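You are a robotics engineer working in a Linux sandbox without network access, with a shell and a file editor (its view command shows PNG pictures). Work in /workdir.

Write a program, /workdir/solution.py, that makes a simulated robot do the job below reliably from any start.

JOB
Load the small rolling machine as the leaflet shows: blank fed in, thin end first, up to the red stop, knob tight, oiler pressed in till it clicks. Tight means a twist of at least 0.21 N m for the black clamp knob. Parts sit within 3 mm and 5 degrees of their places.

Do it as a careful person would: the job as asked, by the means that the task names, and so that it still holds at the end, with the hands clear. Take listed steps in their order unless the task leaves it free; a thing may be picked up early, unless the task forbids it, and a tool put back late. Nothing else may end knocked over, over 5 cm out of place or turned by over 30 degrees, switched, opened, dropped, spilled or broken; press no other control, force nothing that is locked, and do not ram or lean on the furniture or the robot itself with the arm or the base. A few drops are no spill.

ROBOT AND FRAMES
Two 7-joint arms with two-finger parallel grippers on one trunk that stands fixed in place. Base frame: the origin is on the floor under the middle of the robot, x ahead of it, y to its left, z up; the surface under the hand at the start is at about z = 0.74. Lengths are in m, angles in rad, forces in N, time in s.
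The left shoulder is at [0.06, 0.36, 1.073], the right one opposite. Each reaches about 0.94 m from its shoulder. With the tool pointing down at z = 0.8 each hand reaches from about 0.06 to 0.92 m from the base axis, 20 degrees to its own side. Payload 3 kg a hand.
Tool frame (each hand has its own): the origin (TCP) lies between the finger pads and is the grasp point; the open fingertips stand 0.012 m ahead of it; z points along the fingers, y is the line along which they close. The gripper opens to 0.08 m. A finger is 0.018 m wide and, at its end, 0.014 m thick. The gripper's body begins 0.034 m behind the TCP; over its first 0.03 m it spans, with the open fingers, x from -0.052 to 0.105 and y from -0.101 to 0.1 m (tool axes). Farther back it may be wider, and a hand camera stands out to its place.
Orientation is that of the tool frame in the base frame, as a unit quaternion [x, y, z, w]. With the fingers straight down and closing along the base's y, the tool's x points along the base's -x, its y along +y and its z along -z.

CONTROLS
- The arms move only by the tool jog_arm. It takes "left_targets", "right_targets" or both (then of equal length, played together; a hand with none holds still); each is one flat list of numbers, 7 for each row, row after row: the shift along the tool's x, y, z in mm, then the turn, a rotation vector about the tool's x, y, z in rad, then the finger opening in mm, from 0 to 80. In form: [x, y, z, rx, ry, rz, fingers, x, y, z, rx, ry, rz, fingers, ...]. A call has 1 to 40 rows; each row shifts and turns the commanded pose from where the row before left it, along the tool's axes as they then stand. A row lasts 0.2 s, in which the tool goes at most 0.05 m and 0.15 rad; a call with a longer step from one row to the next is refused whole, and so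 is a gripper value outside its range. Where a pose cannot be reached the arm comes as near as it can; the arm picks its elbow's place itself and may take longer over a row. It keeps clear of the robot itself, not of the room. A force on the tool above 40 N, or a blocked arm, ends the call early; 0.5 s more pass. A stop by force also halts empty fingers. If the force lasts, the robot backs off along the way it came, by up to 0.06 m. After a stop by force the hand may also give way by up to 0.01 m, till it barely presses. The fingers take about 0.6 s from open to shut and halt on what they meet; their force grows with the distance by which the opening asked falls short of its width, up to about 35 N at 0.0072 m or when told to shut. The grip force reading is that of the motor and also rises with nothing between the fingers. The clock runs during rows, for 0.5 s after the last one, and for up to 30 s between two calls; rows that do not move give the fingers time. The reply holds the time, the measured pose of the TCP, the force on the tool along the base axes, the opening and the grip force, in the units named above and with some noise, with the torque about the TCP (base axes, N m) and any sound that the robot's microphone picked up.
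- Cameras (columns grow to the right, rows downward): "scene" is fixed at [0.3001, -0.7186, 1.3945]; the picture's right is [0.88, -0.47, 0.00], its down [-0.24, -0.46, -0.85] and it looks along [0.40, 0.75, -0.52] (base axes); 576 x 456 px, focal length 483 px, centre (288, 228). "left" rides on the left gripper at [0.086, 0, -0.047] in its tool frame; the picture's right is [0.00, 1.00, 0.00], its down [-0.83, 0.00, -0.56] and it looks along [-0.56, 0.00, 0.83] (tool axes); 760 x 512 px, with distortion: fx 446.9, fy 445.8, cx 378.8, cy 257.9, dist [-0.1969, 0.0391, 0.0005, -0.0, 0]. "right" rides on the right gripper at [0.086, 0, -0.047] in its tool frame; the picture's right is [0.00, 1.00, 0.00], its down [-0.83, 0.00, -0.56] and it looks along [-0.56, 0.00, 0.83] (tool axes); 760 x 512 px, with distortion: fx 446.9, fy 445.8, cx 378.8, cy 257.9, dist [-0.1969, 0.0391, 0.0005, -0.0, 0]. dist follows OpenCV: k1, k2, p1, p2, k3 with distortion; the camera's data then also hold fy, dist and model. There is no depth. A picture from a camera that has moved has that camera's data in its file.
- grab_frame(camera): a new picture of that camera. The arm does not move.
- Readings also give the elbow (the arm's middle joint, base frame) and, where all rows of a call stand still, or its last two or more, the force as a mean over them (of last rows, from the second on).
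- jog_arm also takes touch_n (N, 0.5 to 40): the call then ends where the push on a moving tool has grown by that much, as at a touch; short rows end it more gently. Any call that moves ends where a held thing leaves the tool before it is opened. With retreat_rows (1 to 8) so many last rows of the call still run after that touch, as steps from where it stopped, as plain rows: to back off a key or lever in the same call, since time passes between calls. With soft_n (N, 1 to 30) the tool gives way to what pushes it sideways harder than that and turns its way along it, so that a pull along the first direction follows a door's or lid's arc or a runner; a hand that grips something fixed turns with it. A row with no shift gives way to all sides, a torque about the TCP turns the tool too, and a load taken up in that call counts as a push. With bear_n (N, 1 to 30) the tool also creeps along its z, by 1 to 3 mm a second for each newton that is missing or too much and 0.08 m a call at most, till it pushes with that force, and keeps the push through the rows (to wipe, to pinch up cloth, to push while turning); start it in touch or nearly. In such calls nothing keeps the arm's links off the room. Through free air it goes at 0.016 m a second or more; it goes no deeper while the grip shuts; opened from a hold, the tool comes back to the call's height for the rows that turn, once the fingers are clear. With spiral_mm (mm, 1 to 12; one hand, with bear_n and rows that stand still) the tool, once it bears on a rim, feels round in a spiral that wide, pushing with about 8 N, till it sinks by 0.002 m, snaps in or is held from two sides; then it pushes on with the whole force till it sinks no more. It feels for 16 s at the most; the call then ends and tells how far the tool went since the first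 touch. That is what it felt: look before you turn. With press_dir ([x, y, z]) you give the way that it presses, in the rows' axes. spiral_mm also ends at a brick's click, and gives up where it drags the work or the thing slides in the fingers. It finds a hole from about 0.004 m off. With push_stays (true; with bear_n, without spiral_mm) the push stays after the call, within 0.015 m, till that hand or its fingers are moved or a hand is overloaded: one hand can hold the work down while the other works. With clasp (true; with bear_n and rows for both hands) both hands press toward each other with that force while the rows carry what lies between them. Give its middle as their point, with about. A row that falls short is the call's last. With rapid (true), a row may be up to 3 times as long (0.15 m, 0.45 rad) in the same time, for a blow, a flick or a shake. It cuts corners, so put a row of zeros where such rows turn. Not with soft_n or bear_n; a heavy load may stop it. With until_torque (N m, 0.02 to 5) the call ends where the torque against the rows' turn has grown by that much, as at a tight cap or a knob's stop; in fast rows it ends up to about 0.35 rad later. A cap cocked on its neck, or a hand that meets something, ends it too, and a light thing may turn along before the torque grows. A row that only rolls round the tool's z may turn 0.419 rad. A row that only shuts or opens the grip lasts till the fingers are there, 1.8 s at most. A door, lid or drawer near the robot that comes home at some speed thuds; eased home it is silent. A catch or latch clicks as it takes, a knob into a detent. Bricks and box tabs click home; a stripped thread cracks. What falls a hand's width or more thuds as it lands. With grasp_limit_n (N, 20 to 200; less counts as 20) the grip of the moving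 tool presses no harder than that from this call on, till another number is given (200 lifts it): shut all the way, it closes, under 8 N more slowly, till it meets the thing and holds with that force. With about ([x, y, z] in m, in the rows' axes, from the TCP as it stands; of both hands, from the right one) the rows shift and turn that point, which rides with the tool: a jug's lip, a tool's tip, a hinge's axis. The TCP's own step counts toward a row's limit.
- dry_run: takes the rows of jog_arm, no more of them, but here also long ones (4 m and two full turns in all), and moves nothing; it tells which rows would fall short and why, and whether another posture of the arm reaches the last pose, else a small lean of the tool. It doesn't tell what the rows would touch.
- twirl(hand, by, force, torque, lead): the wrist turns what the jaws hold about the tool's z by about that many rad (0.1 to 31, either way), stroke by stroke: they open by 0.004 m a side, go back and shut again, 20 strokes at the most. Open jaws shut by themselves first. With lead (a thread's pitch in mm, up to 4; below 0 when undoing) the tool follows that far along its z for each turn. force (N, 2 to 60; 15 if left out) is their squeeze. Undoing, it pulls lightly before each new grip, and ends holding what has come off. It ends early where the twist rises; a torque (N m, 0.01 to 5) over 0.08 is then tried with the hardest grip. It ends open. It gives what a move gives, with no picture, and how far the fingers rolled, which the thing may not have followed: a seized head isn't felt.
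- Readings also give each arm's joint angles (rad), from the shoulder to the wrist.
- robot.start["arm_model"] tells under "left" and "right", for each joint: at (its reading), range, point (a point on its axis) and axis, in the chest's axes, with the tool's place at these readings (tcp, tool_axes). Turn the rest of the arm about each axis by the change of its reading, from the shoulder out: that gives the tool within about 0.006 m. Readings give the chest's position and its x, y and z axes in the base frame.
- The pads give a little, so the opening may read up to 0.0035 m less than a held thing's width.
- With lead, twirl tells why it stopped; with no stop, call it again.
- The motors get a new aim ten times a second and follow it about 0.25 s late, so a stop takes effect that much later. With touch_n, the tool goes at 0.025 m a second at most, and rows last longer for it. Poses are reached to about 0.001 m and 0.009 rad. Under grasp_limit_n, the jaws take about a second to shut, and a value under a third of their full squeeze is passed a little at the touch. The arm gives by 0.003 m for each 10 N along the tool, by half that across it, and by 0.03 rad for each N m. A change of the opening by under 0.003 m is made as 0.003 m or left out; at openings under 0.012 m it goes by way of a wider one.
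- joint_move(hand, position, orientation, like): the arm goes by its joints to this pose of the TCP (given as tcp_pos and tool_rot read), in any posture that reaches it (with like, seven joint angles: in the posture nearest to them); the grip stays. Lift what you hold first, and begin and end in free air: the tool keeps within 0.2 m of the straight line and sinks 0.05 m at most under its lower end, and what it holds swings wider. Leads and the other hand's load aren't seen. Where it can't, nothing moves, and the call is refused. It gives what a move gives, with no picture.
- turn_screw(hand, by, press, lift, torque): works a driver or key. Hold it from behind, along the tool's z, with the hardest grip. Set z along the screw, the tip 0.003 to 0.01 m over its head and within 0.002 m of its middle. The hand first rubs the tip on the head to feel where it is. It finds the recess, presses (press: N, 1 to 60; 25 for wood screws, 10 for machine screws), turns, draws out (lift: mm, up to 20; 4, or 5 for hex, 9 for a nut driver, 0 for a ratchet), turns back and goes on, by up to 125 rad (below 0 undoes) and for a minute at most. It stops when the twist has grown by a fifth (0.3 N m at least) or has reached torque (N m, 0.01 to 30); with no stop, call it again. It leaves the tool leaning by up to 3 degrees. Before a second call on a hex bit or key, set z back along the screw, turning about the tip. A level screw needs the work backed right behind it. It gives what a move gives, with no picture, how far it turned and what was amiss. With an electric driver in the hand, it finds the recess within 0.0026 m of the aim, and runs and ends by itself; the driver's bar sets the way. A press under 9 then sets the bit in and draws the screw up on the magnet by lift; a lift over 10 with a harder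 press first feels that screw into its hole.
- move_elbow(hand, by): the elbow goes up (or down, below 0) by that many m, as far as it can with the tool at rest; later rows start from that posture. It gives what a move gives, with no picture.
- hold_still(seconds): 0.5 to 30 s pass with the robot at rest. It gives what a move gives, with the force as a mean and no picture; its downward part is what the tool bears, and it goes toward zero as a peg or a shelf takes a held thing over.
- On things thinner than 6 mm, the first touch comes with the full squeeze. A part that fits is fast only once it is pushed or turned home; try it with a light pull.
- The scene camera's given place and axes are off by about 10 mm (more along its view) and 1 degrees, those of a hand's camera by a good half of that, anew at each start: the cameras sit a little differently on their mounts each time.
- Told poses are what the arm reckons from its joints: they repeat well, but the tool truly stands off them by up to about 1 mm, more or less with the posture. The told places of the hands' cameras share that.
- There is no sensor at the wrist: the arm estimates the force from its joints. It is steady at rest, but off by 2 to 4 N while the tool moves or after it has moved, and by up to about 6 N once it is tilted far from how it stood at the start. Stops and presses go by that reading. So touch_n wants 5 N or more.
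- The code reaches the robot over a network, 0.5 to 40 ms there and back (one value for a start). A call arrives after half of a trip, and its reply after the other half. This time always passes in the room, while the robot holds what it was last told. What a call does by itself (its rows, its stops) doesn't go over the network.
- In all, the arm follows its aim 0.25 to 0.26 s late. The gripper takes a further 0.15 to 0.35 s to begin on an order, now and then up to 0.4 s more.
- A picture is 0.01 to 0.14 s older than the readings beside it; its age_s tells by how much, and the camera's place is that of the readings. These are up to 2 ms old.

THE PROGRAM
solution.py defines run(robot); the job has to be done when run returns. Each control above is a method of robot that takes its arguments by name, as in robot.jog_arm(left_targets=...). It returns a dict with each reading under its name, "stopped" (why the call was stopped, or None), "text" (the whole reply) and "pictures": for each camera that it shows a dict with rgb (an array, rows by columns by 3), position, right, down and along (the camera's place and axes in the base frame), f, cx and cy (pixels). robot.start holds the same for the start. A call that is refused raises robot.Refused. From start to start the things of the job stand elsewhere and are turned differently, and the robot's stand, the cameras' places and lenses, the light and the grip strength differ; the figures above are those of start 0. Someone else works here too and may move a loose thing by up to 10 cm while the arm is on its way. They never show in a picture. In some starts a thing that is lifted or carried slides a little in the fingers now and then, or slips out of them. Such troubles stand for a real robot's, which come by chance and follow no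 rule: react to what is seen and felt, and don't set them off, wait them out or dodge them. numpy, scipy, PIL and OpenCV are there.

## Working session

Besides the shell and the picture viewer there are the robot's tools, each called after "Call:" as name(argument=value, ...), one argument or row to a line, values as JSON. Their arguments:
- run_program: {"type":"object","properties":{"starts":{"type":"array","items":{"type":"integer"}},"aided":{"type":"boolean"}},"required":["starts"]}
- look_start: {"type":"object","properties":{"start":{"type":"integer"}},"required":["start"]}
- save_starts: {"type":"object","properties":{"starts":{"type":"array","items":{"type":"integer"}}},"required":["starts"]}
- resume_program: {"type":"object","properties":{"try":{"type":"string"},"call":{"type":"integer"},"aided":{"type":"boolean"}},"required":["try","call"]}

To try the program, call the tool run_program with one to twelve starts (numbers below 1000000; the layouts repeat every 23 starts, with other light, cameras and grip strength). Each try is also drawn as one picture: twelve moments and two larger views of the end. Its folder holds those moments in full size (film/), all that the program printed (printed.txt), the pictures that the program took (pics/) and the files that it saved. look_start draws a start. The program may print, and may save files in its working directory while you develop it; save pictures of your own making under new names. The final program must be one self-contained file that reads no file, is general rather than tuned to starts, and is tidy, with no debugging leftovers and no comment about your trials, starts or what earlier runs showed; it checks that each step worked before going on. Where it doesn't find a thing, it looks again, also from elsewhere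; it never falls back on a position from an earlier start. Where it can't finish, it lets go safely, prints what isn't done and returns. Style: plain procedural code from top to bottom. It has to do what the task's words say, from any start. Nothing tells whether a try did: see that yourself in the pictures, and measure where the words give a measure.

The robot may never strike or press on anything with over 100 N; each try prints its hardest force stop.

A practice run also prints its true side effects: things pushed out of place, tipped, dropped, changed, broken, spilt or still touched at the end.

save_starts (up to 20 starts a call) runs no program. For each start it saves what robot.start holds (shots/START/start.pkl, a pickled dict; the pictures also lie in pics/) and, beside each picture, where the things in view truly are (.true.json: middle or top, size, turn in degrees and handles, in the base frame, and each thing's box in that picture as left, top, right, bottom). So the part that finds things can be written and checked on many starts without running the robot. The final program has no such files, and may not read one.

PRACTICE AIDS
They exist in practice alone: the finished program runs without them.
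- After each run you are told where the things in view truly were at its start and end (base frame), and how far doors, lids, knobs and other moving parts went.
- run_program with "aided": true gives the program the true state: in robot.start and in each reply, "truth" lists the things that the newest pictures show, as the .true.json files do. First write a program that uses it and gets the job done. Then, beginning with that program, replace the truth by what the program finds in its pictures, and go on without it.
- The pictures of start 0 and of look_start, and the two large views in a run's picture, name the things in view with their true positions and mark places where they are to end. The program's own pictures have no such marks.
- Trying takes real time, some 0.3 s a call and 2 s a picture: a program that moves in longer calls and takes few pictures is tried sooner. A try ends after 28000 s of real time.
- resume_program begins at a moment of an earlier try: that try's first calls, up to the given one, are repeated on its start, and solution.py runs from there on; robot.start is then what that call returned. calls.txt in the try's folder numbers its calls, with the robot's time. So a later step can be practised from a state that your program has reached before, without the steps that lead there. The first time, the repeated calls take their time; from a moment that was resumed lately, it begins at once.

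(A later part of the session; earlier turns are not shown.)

```bash
cd /workdir && cat src/90_job.py src/30_see.py
```

```text
# ---------------------------------------------------------------- making room

FUMBLES = {}                          # for each part, how often in a row it could not be picked up
AWKWARD = 11.0                        # the cost from which it is worth moving another part out of the way


def covered(name, pose, margin, left_out):
    """Whether another loose part stands over this one at that pose, or within the margin of doing so."""
    heights = height_map([(model_of(n), PARTS[n]) for n in loose_parts() if n != name and n not in left_out])
    points = carry(pose, SKINS[kind(name)])
    return (height_at(widened(heights, margin), points) > points[:, 2].clip(SCENE["bench"]) + 12).any()


def taking_cost(name, left_out=()):
    return np.inf if covered(name, PARTS[name], 0, left_out) else least(start_options(name, left_out))


def fitting_cost(name, left_out=()):
    if covered(name, drop_off(name), 30 if name == "blank" else 12, left_out):
        return np.inf
    return least(end_options(name, left_out))


def neighbours(name, pose, within):
    """The other loose parts that come so near to this one at that pose, the nearest first."""
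    points = carry(pose, SKINS[kind(name)][::7])[:, None, :2]
    gaps = {other: np.linalg.norm(points - carry(PARTS[other], SKINS[kind(other)][::7])[:, :2], axis=-1).min()
            for other in loose_parts() if other != name}
    return sorted([other for other in gaps if gaps[other] < within], key=gaps.get)


def hindrance(name, pose, cost_of):
    """The loose part without which it would be clearly easier to handle this one at that pose, if there is one."""
    cost = cost_of(name)
    near = neighbours(name, pose, 150) if cost > AWKWARD else []
    for left_out in [[other] for other in near] + [near] * (len(near) > 1):
        if cost_of(name, left_out) < cost - 3:
            return left_out[0]
    return next(iter(neighbours(name, pose, 40)), None) if np.isinf(cost) else None


def hemmed_in_by(name):
    """A later part that would be hard to take once this one is fitted, if there is one."""
    for other in neighbours(name, place_of(name), 110):
        now = taking_cost(other, loose_parts())
        lying, PARTS[name] = PARTS[name], place_of(name)
        DONE.append(name)
        then = taking_cost(other, loose_parts())
        PARTS[DONE.pop()] = lying
        if then > max(AWKWARD, now + 3):
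            return other
    return None


def next_move(name):
    """The next move toward getting this part fitted: the part to move, the plan for it, and how that ends."""
    other = hindrance(name, drop_off(name), fitting_cost) or hemmed_in_by(name)
    mover, spared = other or name, set()
    for _ in range(2):
        blocker = hindrance(mover, PARTS[mover], taking_cost)
        if blocker is None:
            break
        mover, spared = blocker, (spared | {mover}) - {blocker}
    starts, aside = start_options(mover), other or mover != name
    if np.isinf(least(starts)) or FUMBLES.get(mover, 0) >= 3:
        return mover, None, nudge
    ends = end_options(mover, loose_parts() if aside else ())
    direct = best_move(mover, starts, ends)
    if aside or np.isinf(direct["cost"]) or direct["askew"]:
        direct = {"cost": np.inf}
    detour = by_way_of_bench(mover, starts, ends, spared) if direct["cost"] > 9 else {"cost": np.inf}
    log("   plan", name, "via", other, mover, direct.get("hand"), "direct %.1f detour %.1f" % (direct["cost"], detour["cost"]))
    if np.isinf(min(direct["cost"], detour["cost"])):
        return mover, None, nudge
    if direct["cost"] < detour["cost"] + 3:
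        return mover, direct, put_in
    return mover, detour, set_down


def choose_rest():
    """The two rests are alike: the one that is easier to take goes in first."""
    rests = ["front rest", "rear rest"]
    if not any(started(name) for name in rests) and taking_cost(rests[1]) < taking_cost(rests[0]):
        PARTS.update(zip(rests, [PARTS[name] for name in reversed(rests)]))


# ---------------------------------------------------------------- the job

TRIES = 15                            # attempts at one step before it is given up


def work_on(name):
    """One attempt to get a part fitted, from wherever it is."""
    free_hands()
    for _ in range(6):
        find_missing()
        if name == "front rest" and "rear rest" not in DONE:
            choose_rest()
        if started(name):
            mark_("finish " + name)
            return FINISH[name]() if name in FINISH else None
        mover, plan, finish = next_move(name)
        if plan is None:
            FUMBLES[mover] = 0
            nudge(mover)
        else:
            FUMBLES[mover] = FUMBLES.get(mover, 0) + 1
            pick(plan)
            FUMBLES[mover] = 0
            finish(plan)
    raise Trouble(f"the {name} has not got to its place")


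def free_hands():
    """After a trouble: puts down what is still held, and lifts both hands clear."""
    for hand in JAWS:
        if hand in HELD:
            if feel(hand, hover(hand, tool_pose(hand)), 14, 4):
                let_go(hand, width(hand) + 12)
            else:
                put_back(hand)
        elif miss(tool_pose(hand), hover(hand, tool_pose(hand)))[0] > 31 or JAWS[hand] < width(hand) - 4:
            if JAWS[hand] < width(hand) - 4:
                set_jaws(hand, width(hand) + 12)
            try:
                rise(hand)
            except OutOfReach:
                unwind(hand)


def get_bearings(views):
    """Looks the bench over, and finds the machine, the leaflet and the parts; the views so far tell where to look."""
    free_hands()
    SCENE["machine"] = spot_machine(views, SCENE["bench"])[1]
    views[:] = survey()
    for hand in JAWS:
        find_mount(hand, views)
    machine = calibrate(spot_machine(views, SCENE["bench"])[1], views, [])
    log(p6(machine), [p6(m) for m in MOUNT.values()], edge_support(MACHINE, machine, views, []))
    if min(edge_support(MACHINE, machine, [v for v in views if v["hand"] == hand], [])[0] for hand in JAWS) < 0.45:
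        raise Trouble("the machine is not to be made out")
    SCENE.update(machine=machine, bench=machine[2, 3])
    SCENE.update(leaflet=find_leaflet(views), top=find_top(views))
    SCENE["ground"] = height_map(surroundings(*PARTS))
    for name in SEARCH_ORDER:
        find(name, views)


def inspect():
    """Looks the loaded machine over; a part that is not in its place counts as not done."""
    views = views_round(carry(SCENE["machine"], (0, -200, 60))) + views_round(carry(SCENE["machine"], (0, 0, 80)))
    for name in PLACES:
        fit = best_fit(kind(name), [PARTS[name]], views, surroundings(name))
        PARTS[name] = fit["pose"]
        log("   inspect", name, "%.2f" % fit["merit"], np.round(apart(name, fit["pose"], place_of(name)), 1))
        if fit["merit"] < 0.2 or not in_place(name):
            DONE.remove(name)
            lose(name)


def attempt(what, step, *arguments):
    """Runs a step, and tells whether it went without trouble."""
    try:
        step(*arguments)
    except Trouble as trouble:
        log("TROUBLE", trouble)
        print(f"{what}: {trouble}")
        return False
    return True


def load_machine():
    """Works through the leaflet, trying each step again after a trouble, and looks the result over."""
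    tries = dict.fromkeys(PLACES, 0)
    while len(DONE) < len(PLACES):
        name = next(n for n in PLACES if n not in DONE)
        tries[name] += 1
        if tries[name] > TRIES:
            return
        mark_(name)
        if attempt(name, work_on, name):
            DONE.append(name)
        if len(DONE) == len(PLACES):
            attempt("last look", inspect)


def withdraw():
    free_hands()
    for hand in JAWS:
        park(hand)


def run(robot):
    views = connect(robot)
    if any(attempt("first look", get_bearings, views) for _ in range(3)):
        load_machine()
    if not any(attempt("withdrawing", withdraw) for _ in range(3)):
        print("The hands could not be drawn clear.")
    left = [name for name in PLACES if name not in DONE]
    print(f"Not done: {', '.join(left)}." if left else "The machine is loaded.")
# ---------------------------------------------------------------- pictures

TOLD = {}                             # each camera's pose in its tool's frame, as it is told
MOUNT = {"left": np.eye(4), "right": np.eye(4)}       # how each camera truly sits, against how it is told


def make_view(hand, picture, tool, opening):
    """A hand camera's picture with its place, the fingers that hide a part of it, and its colour slopes."""
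    if hand not in TOLD:
        u, _, vt = np.linalg.svd(np.array([picture["right"], picture["down"], picture["along"]], float).T)
        TOLD[hand] = inv(tool) @ frame(np.array(picture["position"]) * 1000, u @ vt)
    rgb = cv2.GaussianBlur(picture["rgb"].astype(np.float32), (0, 0), 0.7)
    level = cv2.blur(cv2.dilate(rgb, np.ones((9, 9))) + cv2.erode(rgb, np.ones((9, 9))), (3, 3)) / 2 + 25
    gx, gy = (cv2.Sobel(rgb, cv2.CV_32F, *d, scale=1 / 8) / level for d in ((1, 0), (0, 1)))
    slopes = np.dstack([(a * b).mean(2) for a, b in ((gx, gx), (gx, gy), (gy, gy))])
    tx, ty = (cv2.GaussianBlur(g[..., 0] - g[..., 2], (0, 0), 0.8) for g in (gx, gy))
    return {"hand": hand, "told": tool @ TOLD[hand], "off": np.eye(4),
            "focal": np.array([picture["f"], picture.get("fy", picture["f"])]),
            "centre": np.array([picture["cx"], picture["cy"]]), "dist": np.array(picture["dist"], float),
            "tool": tool, "fingers": [(FINGER, tool @ turn(EZ, a) @ shift(0, opening / 2, 0)) for a in (0, 180)],
            "rgb": rgb, "slopes": slopes, "tint slopes": 0.04 * slopes + 5 * np.dstack([tx * tx, tx * ty, ty * ty])}


def camera(view):
    return view["told"] @ MOUNT[view["hand"]] @ view["off"]


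def project(view, points):
    """The pixels of these points, and which of them lie in the picture."""
    local = carry(inv(camera(view)), points)
    depth = np.maximum(local[..., 2], 1.0)
    x, y = (local[..., 0] / depth).clip(-1.5, 1.5), (local[..., 1] / depth).clip(-1.5, 1.5)
    k1, k2, p1, p2, k3 = view["dist"]
    r2 = x * x + y * y
    bulge = 1 + r2 * (k1 + r2 * (k2 + r2 * k3))
    pixels = np.stack([x * bulge + 2 * p1 * x * y + p2 * (r2 + 2 * x * x),
                       y * bulge + 2 * p2 * x * y + p1 * (r2 + 2 * y * y)], -1) * view["focal"] + view["centre"]
    inside = (local[..., 2] > 20) & (pixels > 4).all(-1) & (pixels < np.array(view["rgb"].shape[1::-1]) - 5).all(-1)
    return pixels, inside


def sample(image, pixels):
    flat = pixels.reshape(-1, 2).astype(np.float32)
    padded = np.resize(flat, (len(flat) // 1024 + 1, 1024, 2)) if len(flat) else np.zeros((1, 1, 2), np.float32)
    values = cv2.remap(image, padded, None, cv2.INTER_LINEAR, borderMode=cv2.BORDER_REPLICATE)
    return values.reshape(-1, *image.shape[2:])[:len(flat)].reshape(pixels.shape[:-1] + image.shape[2:])


def seen_edges(model, pose, view, others):
    """The model's edge points that this view shows: their numbers, places, pixels and normals in the picture."""
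    eye = camera(view)[:3, 3]
    to_eye = carry(inv(pose), eye) - model["at"]
    front1, front2 = (to_eye * model["n1"]).sum(1) > 0, (to_eye * model["n2"]).sum(1) > 0
    index = np.nonzero((front1 != front2) | (model["sharp"] & front1))[0]
    points = carry(pose, model["at"][index])
    pixels, keep = project(view, points)
    for other, other_pose in [(model, pose)] + view["fingers"] + others:
        keep[keep] = ~hidden_by(other, other_pose, points[keep], eye)
    index, points, pixels = index[keep], points[keep], pixels[keep]
    way = project(view, points + model["way"][index] @ pose[:3, :3].T)[0] - pixels
    normals = way[:, ::-1] * (1, -1) / (np.linalg.norm(way, axis=1, keepdims=True) + 1e-9)
    return index, points, pixels, normals


def edge_strength(view, pixels, normals):
    xx, xy, yy = np.moveaxis(sample(view["slopes"], pixels), -1, 0)
    nx, ny = normals[..., 0], normals[..., 1]
    across = np.maximum(xx * nx * nx + 2 * xy * nx * ny + yy * ny * ny, 0)
    return np.sqrt(across) - np.sqrt(np.maximum(xx + yy - across, 0))


def best_slide(view, pixels, normals, slide):
    """The shift of a whole outline, up to slide pixels, that lays most of it on edges."""
    pixels, normals = pixels[::len(pixels) // 400 + 1], normals[::len(pixels) // 400 + 1]
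    steps = np.arange(-slide, slide + 1.0)
    strength = edge_strength(view, pixels[:, None] + steps[:, None] * normals[:, None], normals[:, None])
    strength = ndimage.gaussian_filter1d(strength.clip(0, 0.08), 1.0, axis=1)
    shifts = np.stack(np.meshgrid(steps, steps), -1).reshape(-1, 2)
    shifts = shifts[np.linalg.norm(shifts, axis=1) <= slide]
    gain = strength[np.arange(len(pixels)), np.round(shifts @ normals.T).astype(int) + slide].sum(1)
    return shifts[(gain * (1 - 0.1 * np.linalg.norm(shifts, axis=1) / slide)).argmax()]


def match_edges(model, pose, view, others, reach, slide=0):
    """Looks across each edge point, up to reach pixels, for the edge in the picture.

    Gives the points, the pixels by which a shift of each would move it, its offset and a weight."""
    if model is MODELS["blank"] and pose[2, 3] < SCENE["bench"] + 16:
        model, view = BLANK_CORE, {**view, "slopes": view["tint slopes"]}
    index, points, pixels, normals = seen_edges(model, pose, view, others)
    slid = best_slide(view, pixels, normals, slide) if slide and len(index) else np.zeros(2)
    steps = np.arange(-reach - 1.0, reach + 2)
    strength = edge_strength(view, (pixels + slid)[:, None] + steps[:, None] * normals[:, None], normals[:, None])
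    before, here, after = strength[:, :-2], strength[:, 1:-1], strength[:, 2:]
    merit = np.where((here > before) & (here >= after), np.sqrt(here.clip(0, 0.15)), 0)
    best = (merit * np.exp(-(steps[1:-1] / reach) ** 2)).argmax(1)
    pick = np.arange(len(best)), best
    bend = np.minimum(before[pick] - 2 * here[pick] + after[pick], -1e-9)
    offset = normals @ slid + steps[1:-1][best] + (0.5 * (before[pick] - after[pick]) / bend).clip(-0.5, 0.5)
    weight = np.where(merit[pick] > 0, ((here[pick] - 0.008) / 0.03).clip(0, 1), 0)
    slope = np.stack([((project(view, points + e)[0] - pixels) * normals).sum(1) for e in np.eye(3)], 1)
    return {"index": index, "points": points, "slope": slope, "offset": offset, "weight": weight}


def twist_rows(found, pose):
    """How the offsets change as the points shift along and turn about the axes of that pose."""
    axes = pose[:3, :3]
    return np.hstack([found["slope"] @ axes, np.cross(found["points"] - pose[:3, 3], found["slope"]) @ axes])


def robust_step(rows, offset, weight, stiffness, drift, scale):
    """The step that removes the offsets, held back by a spring to where the fit began; strays count little."""
    step = np.zeros(rows.shape[1])
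    for ease in (8, 3, 1.5, 1, 1):
        w = weight / (1 + ((offset - rows @ step) / (scale * ease)) ** 2) ** 2
        step = np.linalg.solve((rows.T * w) @ rows + np.diag(stiffness), rows.T @ (w * offset) - stiffness * drift)
    return step


def find_mount(hand, views):
    """Sets a camera's mount roughly, by where its pictures show the pads of the open fingers."""
    views = [v for v in views if v["hand"] == hand]
    MOUNT[hand] = np.eye(4)
    steady = cv2.GaussianBlur(np.median([v["slopes"] for v in views], axis=0), (0, 0), 2.5)
    view = {**views[0], "fingers": [], "slopes": steady}
    fingers = [(pad, pose) for pad, (_, pose) in zip(PADS, views[0]["fingers"])]
    points = np.vstack([carry(pose, pad["at"][::2]) for pad, pose in fingers])
    ways = np.vstack([pad["way"][::2] @ pose[:3, :3].T for pad, pose in fingers])
    shifts = np.mgrid[-21:21.1:1.4, -21:21.1:1.4, -32:32.1:2].reshape(3, -1).T
    points = points - (shifts @ view["told"][:3, :3].T)[:, None]
    pixels, inside = project(view, points)
    along = project(view, points + ways)[0] - pixels
    normals = along[..., ::-1] * (1, -1) / np.linalg.norm(along, axis=-1, keepdims=True)
    gain = (edge_strength(view, pixels, normals).clip(0, 0.1) * inside).sum(1)
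    MOUNT[hand] = shift(*shifts[gain.argmax()])


def calibrate(machine, views, others):
    """Fits the machine's pose, both cameras' mounts and each view's small error of pose together."""
    hands = list(MOUNT)
    spread = np.r_[50, 50, 3, 1e-4, 1e-4, 0.1, np.tile([10, 10, 15, 0.012, 0.012, 0.012], 2),
                   np.tile([0.6, 0.6, 0.6, 8e-4, 8e-4, 8e-4], len(views))]
    for reach, slide in ((3, 20), (3, 12), (3, 6), (3, 3), (3, 0), (2, 0), (2, 0)):
        rows, offset, weight = [], [], []
        for i, view in enumerate(views):
            bare = {**view, "fingers": [], "off": np.eye(4)}
            found = [match_edges(MACHINE, machine, view, others, reach, slide)]
            found += [match_edges(pad, pose, bare, [], reach, slide // 3) for pad, (_, pose) in zip(PADS, view["fingers"])]
            for edges in found:
                row = np.zeros((len(edges["offset"]), len(spread)))
                mount = 6 + 6 * hands.index(view["hand"])
                row[:, mount:mount + 6] = -twist_rows(edges, camera(view))
                if edges is found[0]:
                    row[:, :6], row[:, 18 + 6 * i:24 + 6 * i] = twist_rows(edges, machine), row[:, mount:mount + 6]
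                rows.append(row), offset.append(edges["offset"]), weight.append(edges["weight"])
        drift = np.concatenate([np.zeros(6)] + [np.r_[p[:3, 3], rotvec(p)]
                                                for p in [MOUNT[h] for h in hands] + [v["off"] for v in views]])
        step = robust_step(np.vstack(rows), np.concatenate(offset), 0.2 * np.concatenate(weight),
                           spread ** -2.0, drift, 0.5 + max(reach, slide / 2) / 3).reshape(-1, 6)
        machine = nudged(machine, step[0])
        for hand, change in zip(hands, step[1:3]):
            MOUNT[hand] = nudged(MOUNT[hand], change)
        for view, change in zip(views, step[3:]):
            view["off"] = nudged(view["off"], change)
    return machine


def refine(model, pose, views, others, spread, passes, axes=np.eye(3), pivot=None):
    """Fits a thing's pose to the pictures; spread tells how far it may be off along and about these axes."""
    origin = frame(carry(pose, model["middle"]) if pivot is None else pivot, axes)
    drift = np.zeros(6)
    for reach, slide in passes:
        found = [match_edges(model, pose, v, others, reach, slide) for v in views]
        step = robust_step(np.vstack([twist_rows(f, origin) for f in found]),
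                           np.concatenate([f["offset"] for f in found]),
                           0.3 * np.concatenate([f["weight"] for f in found]),
                           np.asarray(spread, float) ** -2, drift, 0.5 + reach / 3)
        moved = nudged(origin, step)
        pose, origin, drift = moved @ inv(origin) @ pose, frame(moved[:3, 3], axes), drift + step
    return pose


def edge_support(model, pose, views, others):
    """The share of the model's visible edges that the pictures bear out, and how many points were in view."""
    found = [match_edges(model, pose, v, others, 2) for v in views]
    good = np.concatenate([f["weight"] * np.exp(-(f["offset"] / 1.2) ** 2) for f in found])
    return good.sum() / max(len(good), 1), len(good)


def traced(model, pose, view, others):
    """The model with only those edge points that this view shows, each moved onto its edge in the picture."""
    found = match_edges({**model}, pose, view, others, 2)
    good = found["weight"] > 0.5
    slope = found["slope"][good]
    at = carry(inv(pose), found["points"][good] + slope * (found["offset"][good] / (slope ** 2).sum(1))[:, None])
    to_eye = carry(inv(pose), camera(view)[:3, 3]) - at
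    return {**model, "at": at, "way": model["way"][found["index"][good]], "n1": to_eye, "n2": -to_eye,
            "sharp": np.ones(len(at), bool), "slack": 1.0}


# ---------------------------------------------------------------- colours

BENCH_TINT = {}                       # the bench's colour in each camera, against which all others are judged
CELL = 4.0
PLAN_X, PLAN_Y = np.arange(440, 1090, CELL), np.arange(-780, 660, CELL)
PLAN = np.stack(np.meshgrid(PLAN_X, PLAN_Y, indexing="ij"), -1)


def outline_mask(view, things, grow):
    """The pixels that these things cover."""
    mask = np.zeros(view["rgb"].shape[:2], np.uint8)
    for model, pose in things:
        for part in model["solids"]:
            corners = carry(pose, part["corners"])
            if len(corners) <= 12:
                share = np.linspace(0, 1, 7)[:, None, None, None]
                corners = (corners * share + corners[:, None] * (1 - share)).reshape(-1, 3)
            corners = corners[carry(inv(camera(view)), corners)[:, 2] > 10]
            if len(corners) > 2:
                cv2.fillConvexPoly(mask, cv2.convexHull(project(view, corners)[0].round().astype(np.int32)), 1)
    return cv2.dilate(mask, np.ones((2 * grow + 1,) * 2, np.uint8)) > 0


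def colours(view):
    """For each colour of the job, where the picture shows it."""
    if "colours" not in view:
        level = np.log(view["rgb"] + 6)
        tint = np.dstack([level[..., 0] - level[..., 1], level[..., 0] - level[..., 2]])
        free = ~outline_mask(view, view["fingers"], 12)
        if view["hand"] not in BENCH_TINT:
            lit = tint[free & (level[..., 1] > np.percentile(level[..., 1], 30)) & (tint[..., 0] > -0.1)]
            BENCH_TINT[view["hand"]] = np.median(lit[lit[:, 1] > np.percentile(lit[:, 1], 80)], axis=0)
        rg, rb = np.moveaxis(tint - BENCH_TINT[view["hand"]], -1, 0)
        bench = (np.abs(rg) < 0.07) & (np.abs(rb) < 0.15)
        light = level[..., 1] - np.median(level[..., 1][bench] if bench.mean() > 0.02 else level[..., 1])
        red = rg > 0.62
        green = (rg < -0.35) & (rb - rg > -0.12)
        blue = (rb < -0.8) & (rb - rg < -0.33)
        plain = (rb < -0.17) & ~green & ~blue
        view["free"] = free
        view["colours"] = {"red": red, "green": green, "blue": blue, "bench": bench,
                           "gold": ((rb > 0.25) | (rg > 0.14)) & ~red,
                           "black": plain & (light < -0.55), "grey": plain & (light > -0.7)}
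    return view["colours"]


def colour_votes(view, colour, points, blind=None):
    """For each point whether the picture shows that colour there, and whether it can tell."""
    shown = colours(view)[colour]
    pixels, counts = project(view, points)
    column, row = np.moveaxis(np.where(counts[..., None], pixels, 0).round().astype(int), -1, 0)
    counts &= view["free"][row, column] if blind is None else (view["free"] & ~blind)[row, column]
    return shown[row, column] & counts, counts


def plan_view(views, colour, heights, blinds=None):
    """Over the bench, the share of the pictures that show that colour at these heights."""
    points = np.dstack([PLAN, np.broadcast_to(heights, PLAN.shape[:2])])
    votes = [colour_votes(v, colour, points, b) for v, b in zip(views, blinds or [None] * len(views))]
    return (np.sum([v[0] for v in votes], 0) / (np.sum([v[1] for v in votes], 0) + 0.3)).astype(np.float32)


def best_overlay(patches, yaws, z):
    """Where a pattern of rectangles, each on its plan view and with its weight, fits best: the score and the pose."""
    size = int(max(np.abs(box).max() for _, box, _ in patches) * 1.2 / CELL) + 2
    x, y = np.meshgrid(*[np.arange(-size, size + 1) * CELL] * 2, indexing="ij")
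    best = -np.inf, None
    for yaw in yaws:
        c, s = np.cos(np.radians(yaw)), np.sin(np.radians(yaw))
        u, v = c * x + s * y, c * y - s * x
        score = 0
        for plan, (x0, x1, y0, y1), weight in patches:
            kernel = ((u >= x0) & (u <= x1) & (v >= y0) & (v <= y1)).astype(np.float32)
            score = score + cv2.filter2D(plan, -1, kernel * weight / kernel.sum(), borderType=cv2.BORDER_CONSTANT)
        if score.max() > best[0]:
            best = score.max(), shift(*PLAN[np.unravel_index(score.argmax(), score.shape)], z) @ turn(EZ, yaw)
    return best


def spot_machine(views, bench_z):
    """The machine by its pattern: a bright rail with dark pockets, the dark lid and the black rack beside it."""
    grey, black = (plan_view(views, c, bench_z + RAIL_Z) for c in ("grey", "black"))
    low_bench, low_black = (plan_view(views, c, bench_z + 2) for c in ("bench", "black"))
    lid = plan_view(views, "black", bench_z + 123)
    return best_overlay([(grey, (-30, 44, -180, -120), 0.2), (grey, (-92, -60, -20, 10), 0.1),
                         *[(black, (-18, 18, y - 10, y + 10), 0.1) for y in (*REST_YS, STUD[1])],
                         (lid, (-88, 88, 120, 205), 0.15), (low_black, (-120, -80, -365, -75), 0.1),
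                         (low_black, (-178, -132, 20, 125), 0.1), (low_bench, (-30, 44, -335, -315), 0.05)],
                        range(-12, 13, 3), bench_z)
```

```bash
cd /workdir && cat tools/test_hand.py && cat dev/hook_log.py dev/hook_r.py dev/hook_t.py && cat src/50_move.py
```

```text
exec(open('/workdir/tools/close.py').read())
def episodes(d):
    eps=[];last=None
    for l in open(d+'/log.txt'):
        m=re.match(r'\s*[\d.]+ #(\d+)\s+\[view (\d+)',l)
        if m: last=(int(m[1]),int(m[2]))
        if ' grip ' in l and 'stroke' not in l: eps.append([])
        m=re.search(r'in hand ',l)
        if m and eps: eps[-1].append(last)
    return [e for e in eps if len(e)>1]
CUR={}
def snap(h): return CUR['v']
def tool_pose(h): return CUR['v']['tool']
def log(*a): CUR['log'].append(a)
for pat in sys.argv[1:]:
    for d in sorted(glob.glob('/workdir/runs/'+pat+'*')):
      for e in episodes(d):
        keep=None;out=[];OUTLINES.clear();flag=False
        for call,n in e[:7]:
            v=CUR['v']=load_view(f'{d}/v{n:03d}.pkl',True);h=v['hand'];CUR['log']=[]
            if keep: HELD[h]=keep
            else: first=HELD[h][1]
            was=HELD[h][1];t=time.time()
            look_at_load(h);keep=HELD[h];ch=p6(keep[1]@inv(was))
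            s='/'.join(str(a[-2]) for a in CUR['log']) or 'hid'
            if np.abs(ch).max()>0.8 or len(CUR['log'])>1: s='#%d %s%s'%(call,s,np.round(ch,1));flag=True
            out.append(s)
        tot=p6(keep[1]@inv(first))
        if flag or np.abs(tot).max()>1: print(d[-11:],keep[0],' '.join(out),'TOTAL',tot.round(1),flush=True)


import pickle as _pk, time as _tm
np.set_printoptions(suppress=True, precision=2, linewidth=200)
_N = [0]
_make_view = make_view
def make_view(hand, picture, tool, opening):
    v = _make_view(hand, picture, tool, opening)
    v["n"] = _N[0]
    pic = dict(picture); pic["rgb"] = cv2.imencode(".png", np.asarray(picture["rgb"]))[1]
    _pk.dump(dict(hand=hand, picture=pic, tool=tool, opening=opening, TOLD=TOLD, MOUNT=MOUNT, SCENE={**SCENE, "ground": None}, PARTS=PARTS, HELD=HELD, BENCH_TINT=BENCH_TINT, JAWS=JAWS, SHOULDER=SHOULDER, LAST_SEEN=LAST_SEEN, AIM=AIM, DONE=DONE, t=LINK["reply"]["t"]), open("v%03d.pkl" % _N[0], "wb"))
    log("   [view %d %s]" % (_N[0], hand))
    _N[0] += 1
    return v


def log(*a):
    with open("log.txt", "a") as f:
        print("%6.1f #%d" % (LINK["reply"]["t"], len(_N) - 1), *a, file=f)


def p6(P):
    return np.r_[P[:3, 3], np.degrees(rotvec(P))]


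_order = order
def order(control, **k):
    r = _order(control, **k)
    _N.append(0)
    with open("joints.txt", "a") as f:
        print(len(_N) - 1, *r["left_joint angles"], *r["right_joint angles"], *r["left_tcp_pos"], *r["right_tcp_pos"], *r["left_elbow"], *r["right_elbow"], file=f)
    extra = [l for l in r["text"].split("\n") if not l.startswith(("t:", "left_", "right_", "chest", "left joints allow", "right joints allow", "stops so far"))]
    if extra: log("      ~", control, " | ".join(extra).replace("the force on the tool changed by as much as was asked; the commanded pose now lies on the row's line, as far along as the tool got", "TOUCH")[:400], [x for x in r if not x.startswith(("left_", "right_", "chest", "left joints", "right joints", "stopped in")) and x not in ("t", "text", "stopped", "pictures", "truth", "stops so far")])
    return r


_snap = snap
def snap(hand):
    r = LINK["robot"].grab_frame(camera=hand)
    _N.append(0)
    v = make_view(hand, r["pictures"][hand], tool_pose(hand), width(hand))
    if "truth" in r:
        T = r["truth"]
        _pk.dump(T, open("t%03d.pkl" % v["n"], "wb"))
    return v


def mark_(what):
    _pk.dump(dict(TOLD=TOLD, MOUNT=MOUNT, SCENE={**SCENE, "ground": None}, PARTS=PARTS, HELD=HELD, BENCH_TINT=BENCH_TINT, JAWS=JAWS, SHOULDER=SHOULDER, LAST_SEEN=LAST_SEEN, AIM=AIM, DONE=DONE), open("s%03d.pkl" % (len(_N) - 1), "wb"))
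    log("=====", what, "call", len(_N) - 1)


def restore(robot, f, call=0):
    d = _pk.load(open(f, "rb"))
    for k in ("TOLD", "MOUNT", "SCENE", "PARTS", "HELD", "BENCH_TINT", "JAWS", "SHOULDER", "AIM", "LAST_SEEN"):
        if k in d:
            globals()[k].clear(); globals()[k].update(d[k])
    DONE[:] = d.get("DONE", [])
    SCENE["ground"] = height_map(surroundings(*PARTS))
    LINK.update(robot=robot, reply=robot.start)
    if not AIM:
        AIM.update({h: tool_pose(h) for h in JAWS})
    if not SHOULDER:
        SHOULDER.update(left=np.array([60, 360, 1073.]), right=np.array([60, -360, 1073.]))
    for h in HELD: JAWS[h] = 0.0
    _N.extend([0] * call)


def glob_(run, f):
    import glob
    return glob.glob("/workdir/runs/%s*/%s" % (run, f))[0]


def run(robot):
    run_, call, *last = open("/workdir/dev/resume.txt").read().split(None, 2)
    restore(robot, glob_(run_, "s%03d.pkl" % int(call)), int(call))
    global mark_
    mark0 = mark_
    def mark_(what):
        mark0(what)
        if last and what == last[0].strip():
            raise KeyboardInterrupt
    try:
        load_machine()
    except KeyboardInterrupt:
        print("reached", last)


_order2 = order
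_TOR = {"rng": None, "left": None, "name": None, "count": {}}
import os as _os
_P, _COUNT, _WHO = open("/workdir/dev/torture.txt").read().split(None, 2)
TRIES = 15 + int(_COUNT) * (int(_COUNT) > 2)
def order(control, **k):
    if _TOR["rng"] is None:
        _TOR["rng"] = np.random.default_rng(int(_tm.time()))
    hands = [h for h in HELD if h + "_targets" in k]
    if not HELD:
        _TOR["name"] = None
    if not hands:
        return _order2(control, **k)
    h = hands[0]; name = HELD[h][0]; rng = _TOR["rng"]
    if _TOR["name"] != name:
        _TOR["name"] = name
        ok = rng.random() < float(_P) and _TOR["count"].get(name, 0) < int(_COUNT) and (kind(name) in _WHO or "all" in _WHO)
        _TOR["left"] = int(rng.integers(5, 26)) if ok else 10 ** 6
    rows = np.reshape(k[h + "_targets"], (-1, 7)).copy()
    if _TOR["left"] >= len(rows):
        _TOR["left"] -= len(rows)
        return _order2(control, **k)
    r0 = _TOR["left"]; _TOR["left"] = 10 ** 6
    _TOR["count"][name] = _TOR["count"].get(name, 0) + 1
    rows = np.vstack([rows[:r0 + 3], np.zeros((3, 7))])[:min(r0 + 3, 40)]
    rows[r0:, 6] = width(h) + 8
    k = dict(k); k[h + "_targets"] = rows.ravel().tolist()
    _order2(control, **k)
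    r = dict(_order2("jog_arm", **{h + "_targets": [0.0] * 7}))
    r["stopped"] = "torture"; r["text"] = "left the tool"
    log("   TORTURE drop", name, p6(inv(SCENE["machine"]) @ held_pose(h))[:3])
    LINK["reply"] = r
    return r

# ---------------------------------------------------------------- moving and looking

LINK = {}                             # the robot and its newest readings
JAWS = {"left": 80.0, "right": 80.0}  # the opening last asked of each hand
AIM = {}                              # the pose last asked of each hand
HEARD = []                            # what the microphone has picked up
OTHER = {"left": "right", "right": "left"}


class Trouble(Exception):
    """A step did not go as it should."""


class OutOfReach(Trouble):
    """An arm came to one of its limits."""


def order(control, **arguments):
    try:
        LINK["reply"] = getattr(LINK["robot"], control)(**arguments)
    except LINK["robot"].Refused as refusal:
        raise Trouble(f"{control} was refused: {refusal}")
    HEARD.append(str(LINK["reply"].get("heard", "")))
    return LINK["reply"]


def reading(hand, name):
    return np.array(LINK["reply"][f"{hand}_{name}"], float)


def tool_pose(hand):
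    return frame(reading(hand, "tcp_pos") * 1000, Rotation.from_quat(reading(hand, "tool_rot")).as_matrix())


def width(hand):
    return float(reading(hand, "grip_width")) * 1000


def follow(hand, poses, still=0, **options):
    """Leads the tool through the poses, and tells why it was stopped, if it was."""
    path = [AIM[hand]] + list(poses)
    steps = [inv(a) @ b for a, b in zip(path, poses)] + [np.eye(4)] * still
    rows = np.array([[*step[:3, 3], *rotvec(step), JAWS[hand]] for step in steps])
    AIM[hand] = path[-1]
    for first in range(0, len(rows), 40):
        reply = order("jog_arm", **{f"{hand}_targets": rows[first:first + 40].ravel().tolist()}, **options)
        if "row's line" in reply["text"]:
            on_line = [pose for a, b in zip(path, poses) for pose in [a] + line(a, b, 0.1, 0.002)]
            AIM[hand] = min(on_line, key=lambda pose, now=tool_pose(hand): np.hypot(*miss(pose, now)))
        elif reply["stopped"] or "out of reach" in reply["text"]:
            AIM[hand] = tool_pose(hand)
        else:
            continue
        break
    if hand in HELD and (width(hand) < 4 or "left the tool" in reply["text"]):
        name = HELD.pop(hand)[0]
        LAST_SEEN[name] = tool_pose(hand)[:3, 3]
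        raise Trouble(f"the {name} has slipped out of the fingers")
    return reply["stopped"]


def set_jaws(hand, opening):
    JAWS[hand] = float(np.clip(opening, 0, 80))
    follow(hand, [], still=2)


def miss(a, b):
    """How far two poses lie apart, in mm and in degrees."""
    return np.linalg.norm(a[:3, 3] - b[:3, 3]), np.degrees(np.linalg.norm(rotvec(inv(a) @ b)))


def move(hand, poses, still=0):
    """A move through free air, which has to arrive."""
    stopped = follow(hand, poses, still)
    distance, angle = miss(tool_pose(hand), poses[-1])
    if stopped:
        raise Trouble(f"the {hand} hand was stopped on its way: {stopped}")
    if distance > 12 or angle > 5:
        raise OutOfReach(f"the {hand} hand cannot get there")
    now, aim = tool_pose(hand), AIM[hand]     # the arm rounds its aim; a larger gap is an error in the note of it
    gap, twist = now[:3, 3] - aim[:3, 3], rotvec(now @ inv(aim))
    AIM[hand] = frame(now[:3, 3] - gap.clip(-0.6, 0.6), rot(-twist.clip(-0.006, 0.006)) @ now[:3, :3])


def load_points(hand):
    """Points on the fingers and on what they hold, in the tool's frame."""
    points = finger_points(max(width(hand), JAWS[hand]))
    if hand in HELD:
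        name, in_hand = HELD[hand]
        points = np.vstack([points, carry(in_hand, skin(model_of(name)["solids"], 8.0))])
    return points


def lift_needed(hand, tools, gap, margin, lowest=0.0):
    """By how much each tool pose must be raised to keep all that goes with it the margin above what is within the gap."""
    points = np.concatenate([body_points(hand, tools), carry_all(tools, load_points(hand))], 1)
    floor = height_at(widened(height_map(surroundings()), gap), points) + margin
    return (np.maximum(floor, SCENE["bench"] + lowest) - points[..., 2]).max(1)


def lift_to_travel(hand, tools):
    return lift_needed(hand, tools, 20, CARRY_GAP) if hand in HELD else lift_needed(hand, tools, 20, 15, TRAVEL_Z)


def route(hand, start, end):
    """The way from one pose to another, which rises and sinks once to clear all that lies between them."""
    across = sweep(hand, start, end)
    for _ in range(3):
        heights = ndimage.maximum_filter1d(across[:, 2, 3] + lift_to_travel(hand, across), 7)
        if hand in HELD:
            heights[[0, -1]] = np.maximum(heights[[0, -1]], (start[2, 3], end[2, 3]))
        else:
            heights = np.maximum(heights.max(), across[:, 2, 3])
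        across[:, 2, 3] = np.minimum(np.maximum.accumulate(heights), np.maximum.accumulate(heights[::-1])[::-1])
        too_far = (posture(hand, across)["stretch"] - UPPER_ARM - FOREARM + 3).clip(0)
        if too_far.max() < 1:
            break
        inward = (SHOULDER[hand] - across[:, :3, 3]) * (1, 1, 0)
        across[:, :3, 3] += inward * (too_far / np.linalg.norm(inward, axis=1))[:, None]
    stations = [start, *across[::3], end]
    return [pose for a, b in zip(stations, stations[1:]) for pose in line(a, b, 48, 0.145)]


def unwind(hand):
    """Brings an arm that has come to a joint's end back to an easy posture, high over the bench."""
    place = np.array([620, SHOULDER[hand][1], SCENE["bench"] + 300])
    follow(hand, route(hand, AIM[hand], frame(place, AIM[hand][:3, :3])))
    if np.linalg.norm(tool_pose(hand)[:3, 3] - place) < 100:
        order("joint_move", hand=hand, position=(place / 1000).tolist(), orientation=[0.0, 1.0, 0.0, 0.0],
              like=[float(angle) for angle in LINK["robot"].start[f"{hand}_joint angles"]])
        AIM[hand] = tool_pose(hand)


def turned_over(hand):
    """Whether the shoulder has swung round, which leaves the elbow low and the joints there near their ends."""
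    return (np.abs(reading(hand, "joint angles")[[0, 2]]) > (2.0, 1.4)).any()


def go(hand, target):
    try:
        move(hand, route(hand, AIM[hand], target), still=1)
        cramped = turned_over(hand)
    except OutOfReach:
        cramped = True
    if cramped:
        log("   UNWIND", reading(hand, "joint angles"))
        unwind(hand)
        move(hand, route(hand, AIM[hand], target), still=1)


def park(hand):
    parking = shift(SHOULDER[hand][0] + 330, SHOULDER[hand][1] * 1.3, SCENE["bench"] + 330) @ DOWN
    if miss(tool_pose(hand), parking)[0] > 30:
        go(hand, parking)


def travel(hand, target):
    park(OTHER[hand])
    go(hand, target)


def snap(hand):
    picture = LINK["robot"].grab_frame(camera=hand)["pictures"][hand]
    return make_view(hand, picture, tool_pose(hand), width(hand))


CAMERA_IN_TOOL = shift(86, 0, -47) @ turn(EY, -34.2) @ turn(EZ, 90)


def viewpoints(target, azimuths, elevations, distance):
    """Tool poses whose camera looks at the target along each of these azimuths, down by each of these elevations."""
    return np.array([frame(target) @ turn(EZ, a) @ turn(EY, 90 + e) @ turn(EZ, 90) @ shift(0, 0, -distance)
                     @ inv(CAMERA_IN_TOOL) for a, e in zip(azimuths, elevations)])


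def look_at(hand, target, azimuth, elevation, distance):
    """A picture of the target, from as near to the wished side as the arm gets."""
    sideways, up = (g.ravel() for g in np.meshgrid(np.arange(-90, 91, 10), np.arange(-30, 21, 5)))
    tools = viewpoints(target, azimuth + sideways, elevation + up, distance)
    cost = strain(hand, tools) + (sideways / 25) ** 2 + (up / 10) ** 2
    cost[lift_to_travel(hand, tools) > 0] = np.inf
    if np.isinf(cost.min()):
        return []
    JAWS[hand] = 80.0
    travel(hand, tools[cost.argmin()])
    return [snap(hand)]


# For each hand: the point of the machine's frame to look at, the azimuth, the elevation and the distance.
SURVEY = {"right": [((-60, -330, 0), -60, 62, 400), ((-80, -320, 0), 0, 66, 400), ((-40, -220, 0), 75, 55, 390),
                    ((-10, -140, 20), 35, 78, 330), ((0, -100, 40), 5, 42, 300)],
          "left": [((-60, 180, 0), 55, 62, 400), ((-90, 170, 0), 0, 66, 400), ((-60, 110, 0), -75, 58, 400),
                   ((-20, -30, 20), -35, 78, 330), ((0, -60, 40), -5, 42, 300)]}
SWINGS = cycle([(0, 0), (25, 50), (-25, -50), (12, -25), (-12, 25)])


def survey():
    """Pictures of the whole bench; each survey is swung and shifted against the one before."""
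    swing, aside = next(SWINGS)
    return [view for hand, looks in SURVEY.items() for point, azimuth, *rest in looks
            for view in look_at(hand, carry(SCENE["machine"], point + aside * EY), azimuth + swing, *rest)]


def connect(robot):
    """Takes in the robot's stand; gives the pictures of the start."""
    LINK.update(robot=robot, reply=robot.start)
    chest = frame(np.array(robot.start["chest position"]) * 1000, np.array(robot.start["chest axes"], float).T)
    for hand in JAWS:
        AIM[hand] = tool_pose(hand)
        SHOULDER[hand] = carry(chest, np.array(robot.start["arm_model"][hand]["point"][1]) * 1000)
    return [make_view(hand, robot.start["pictures"][hand], tool_pose(hand), width(hand)) for hand in JAWS]
```

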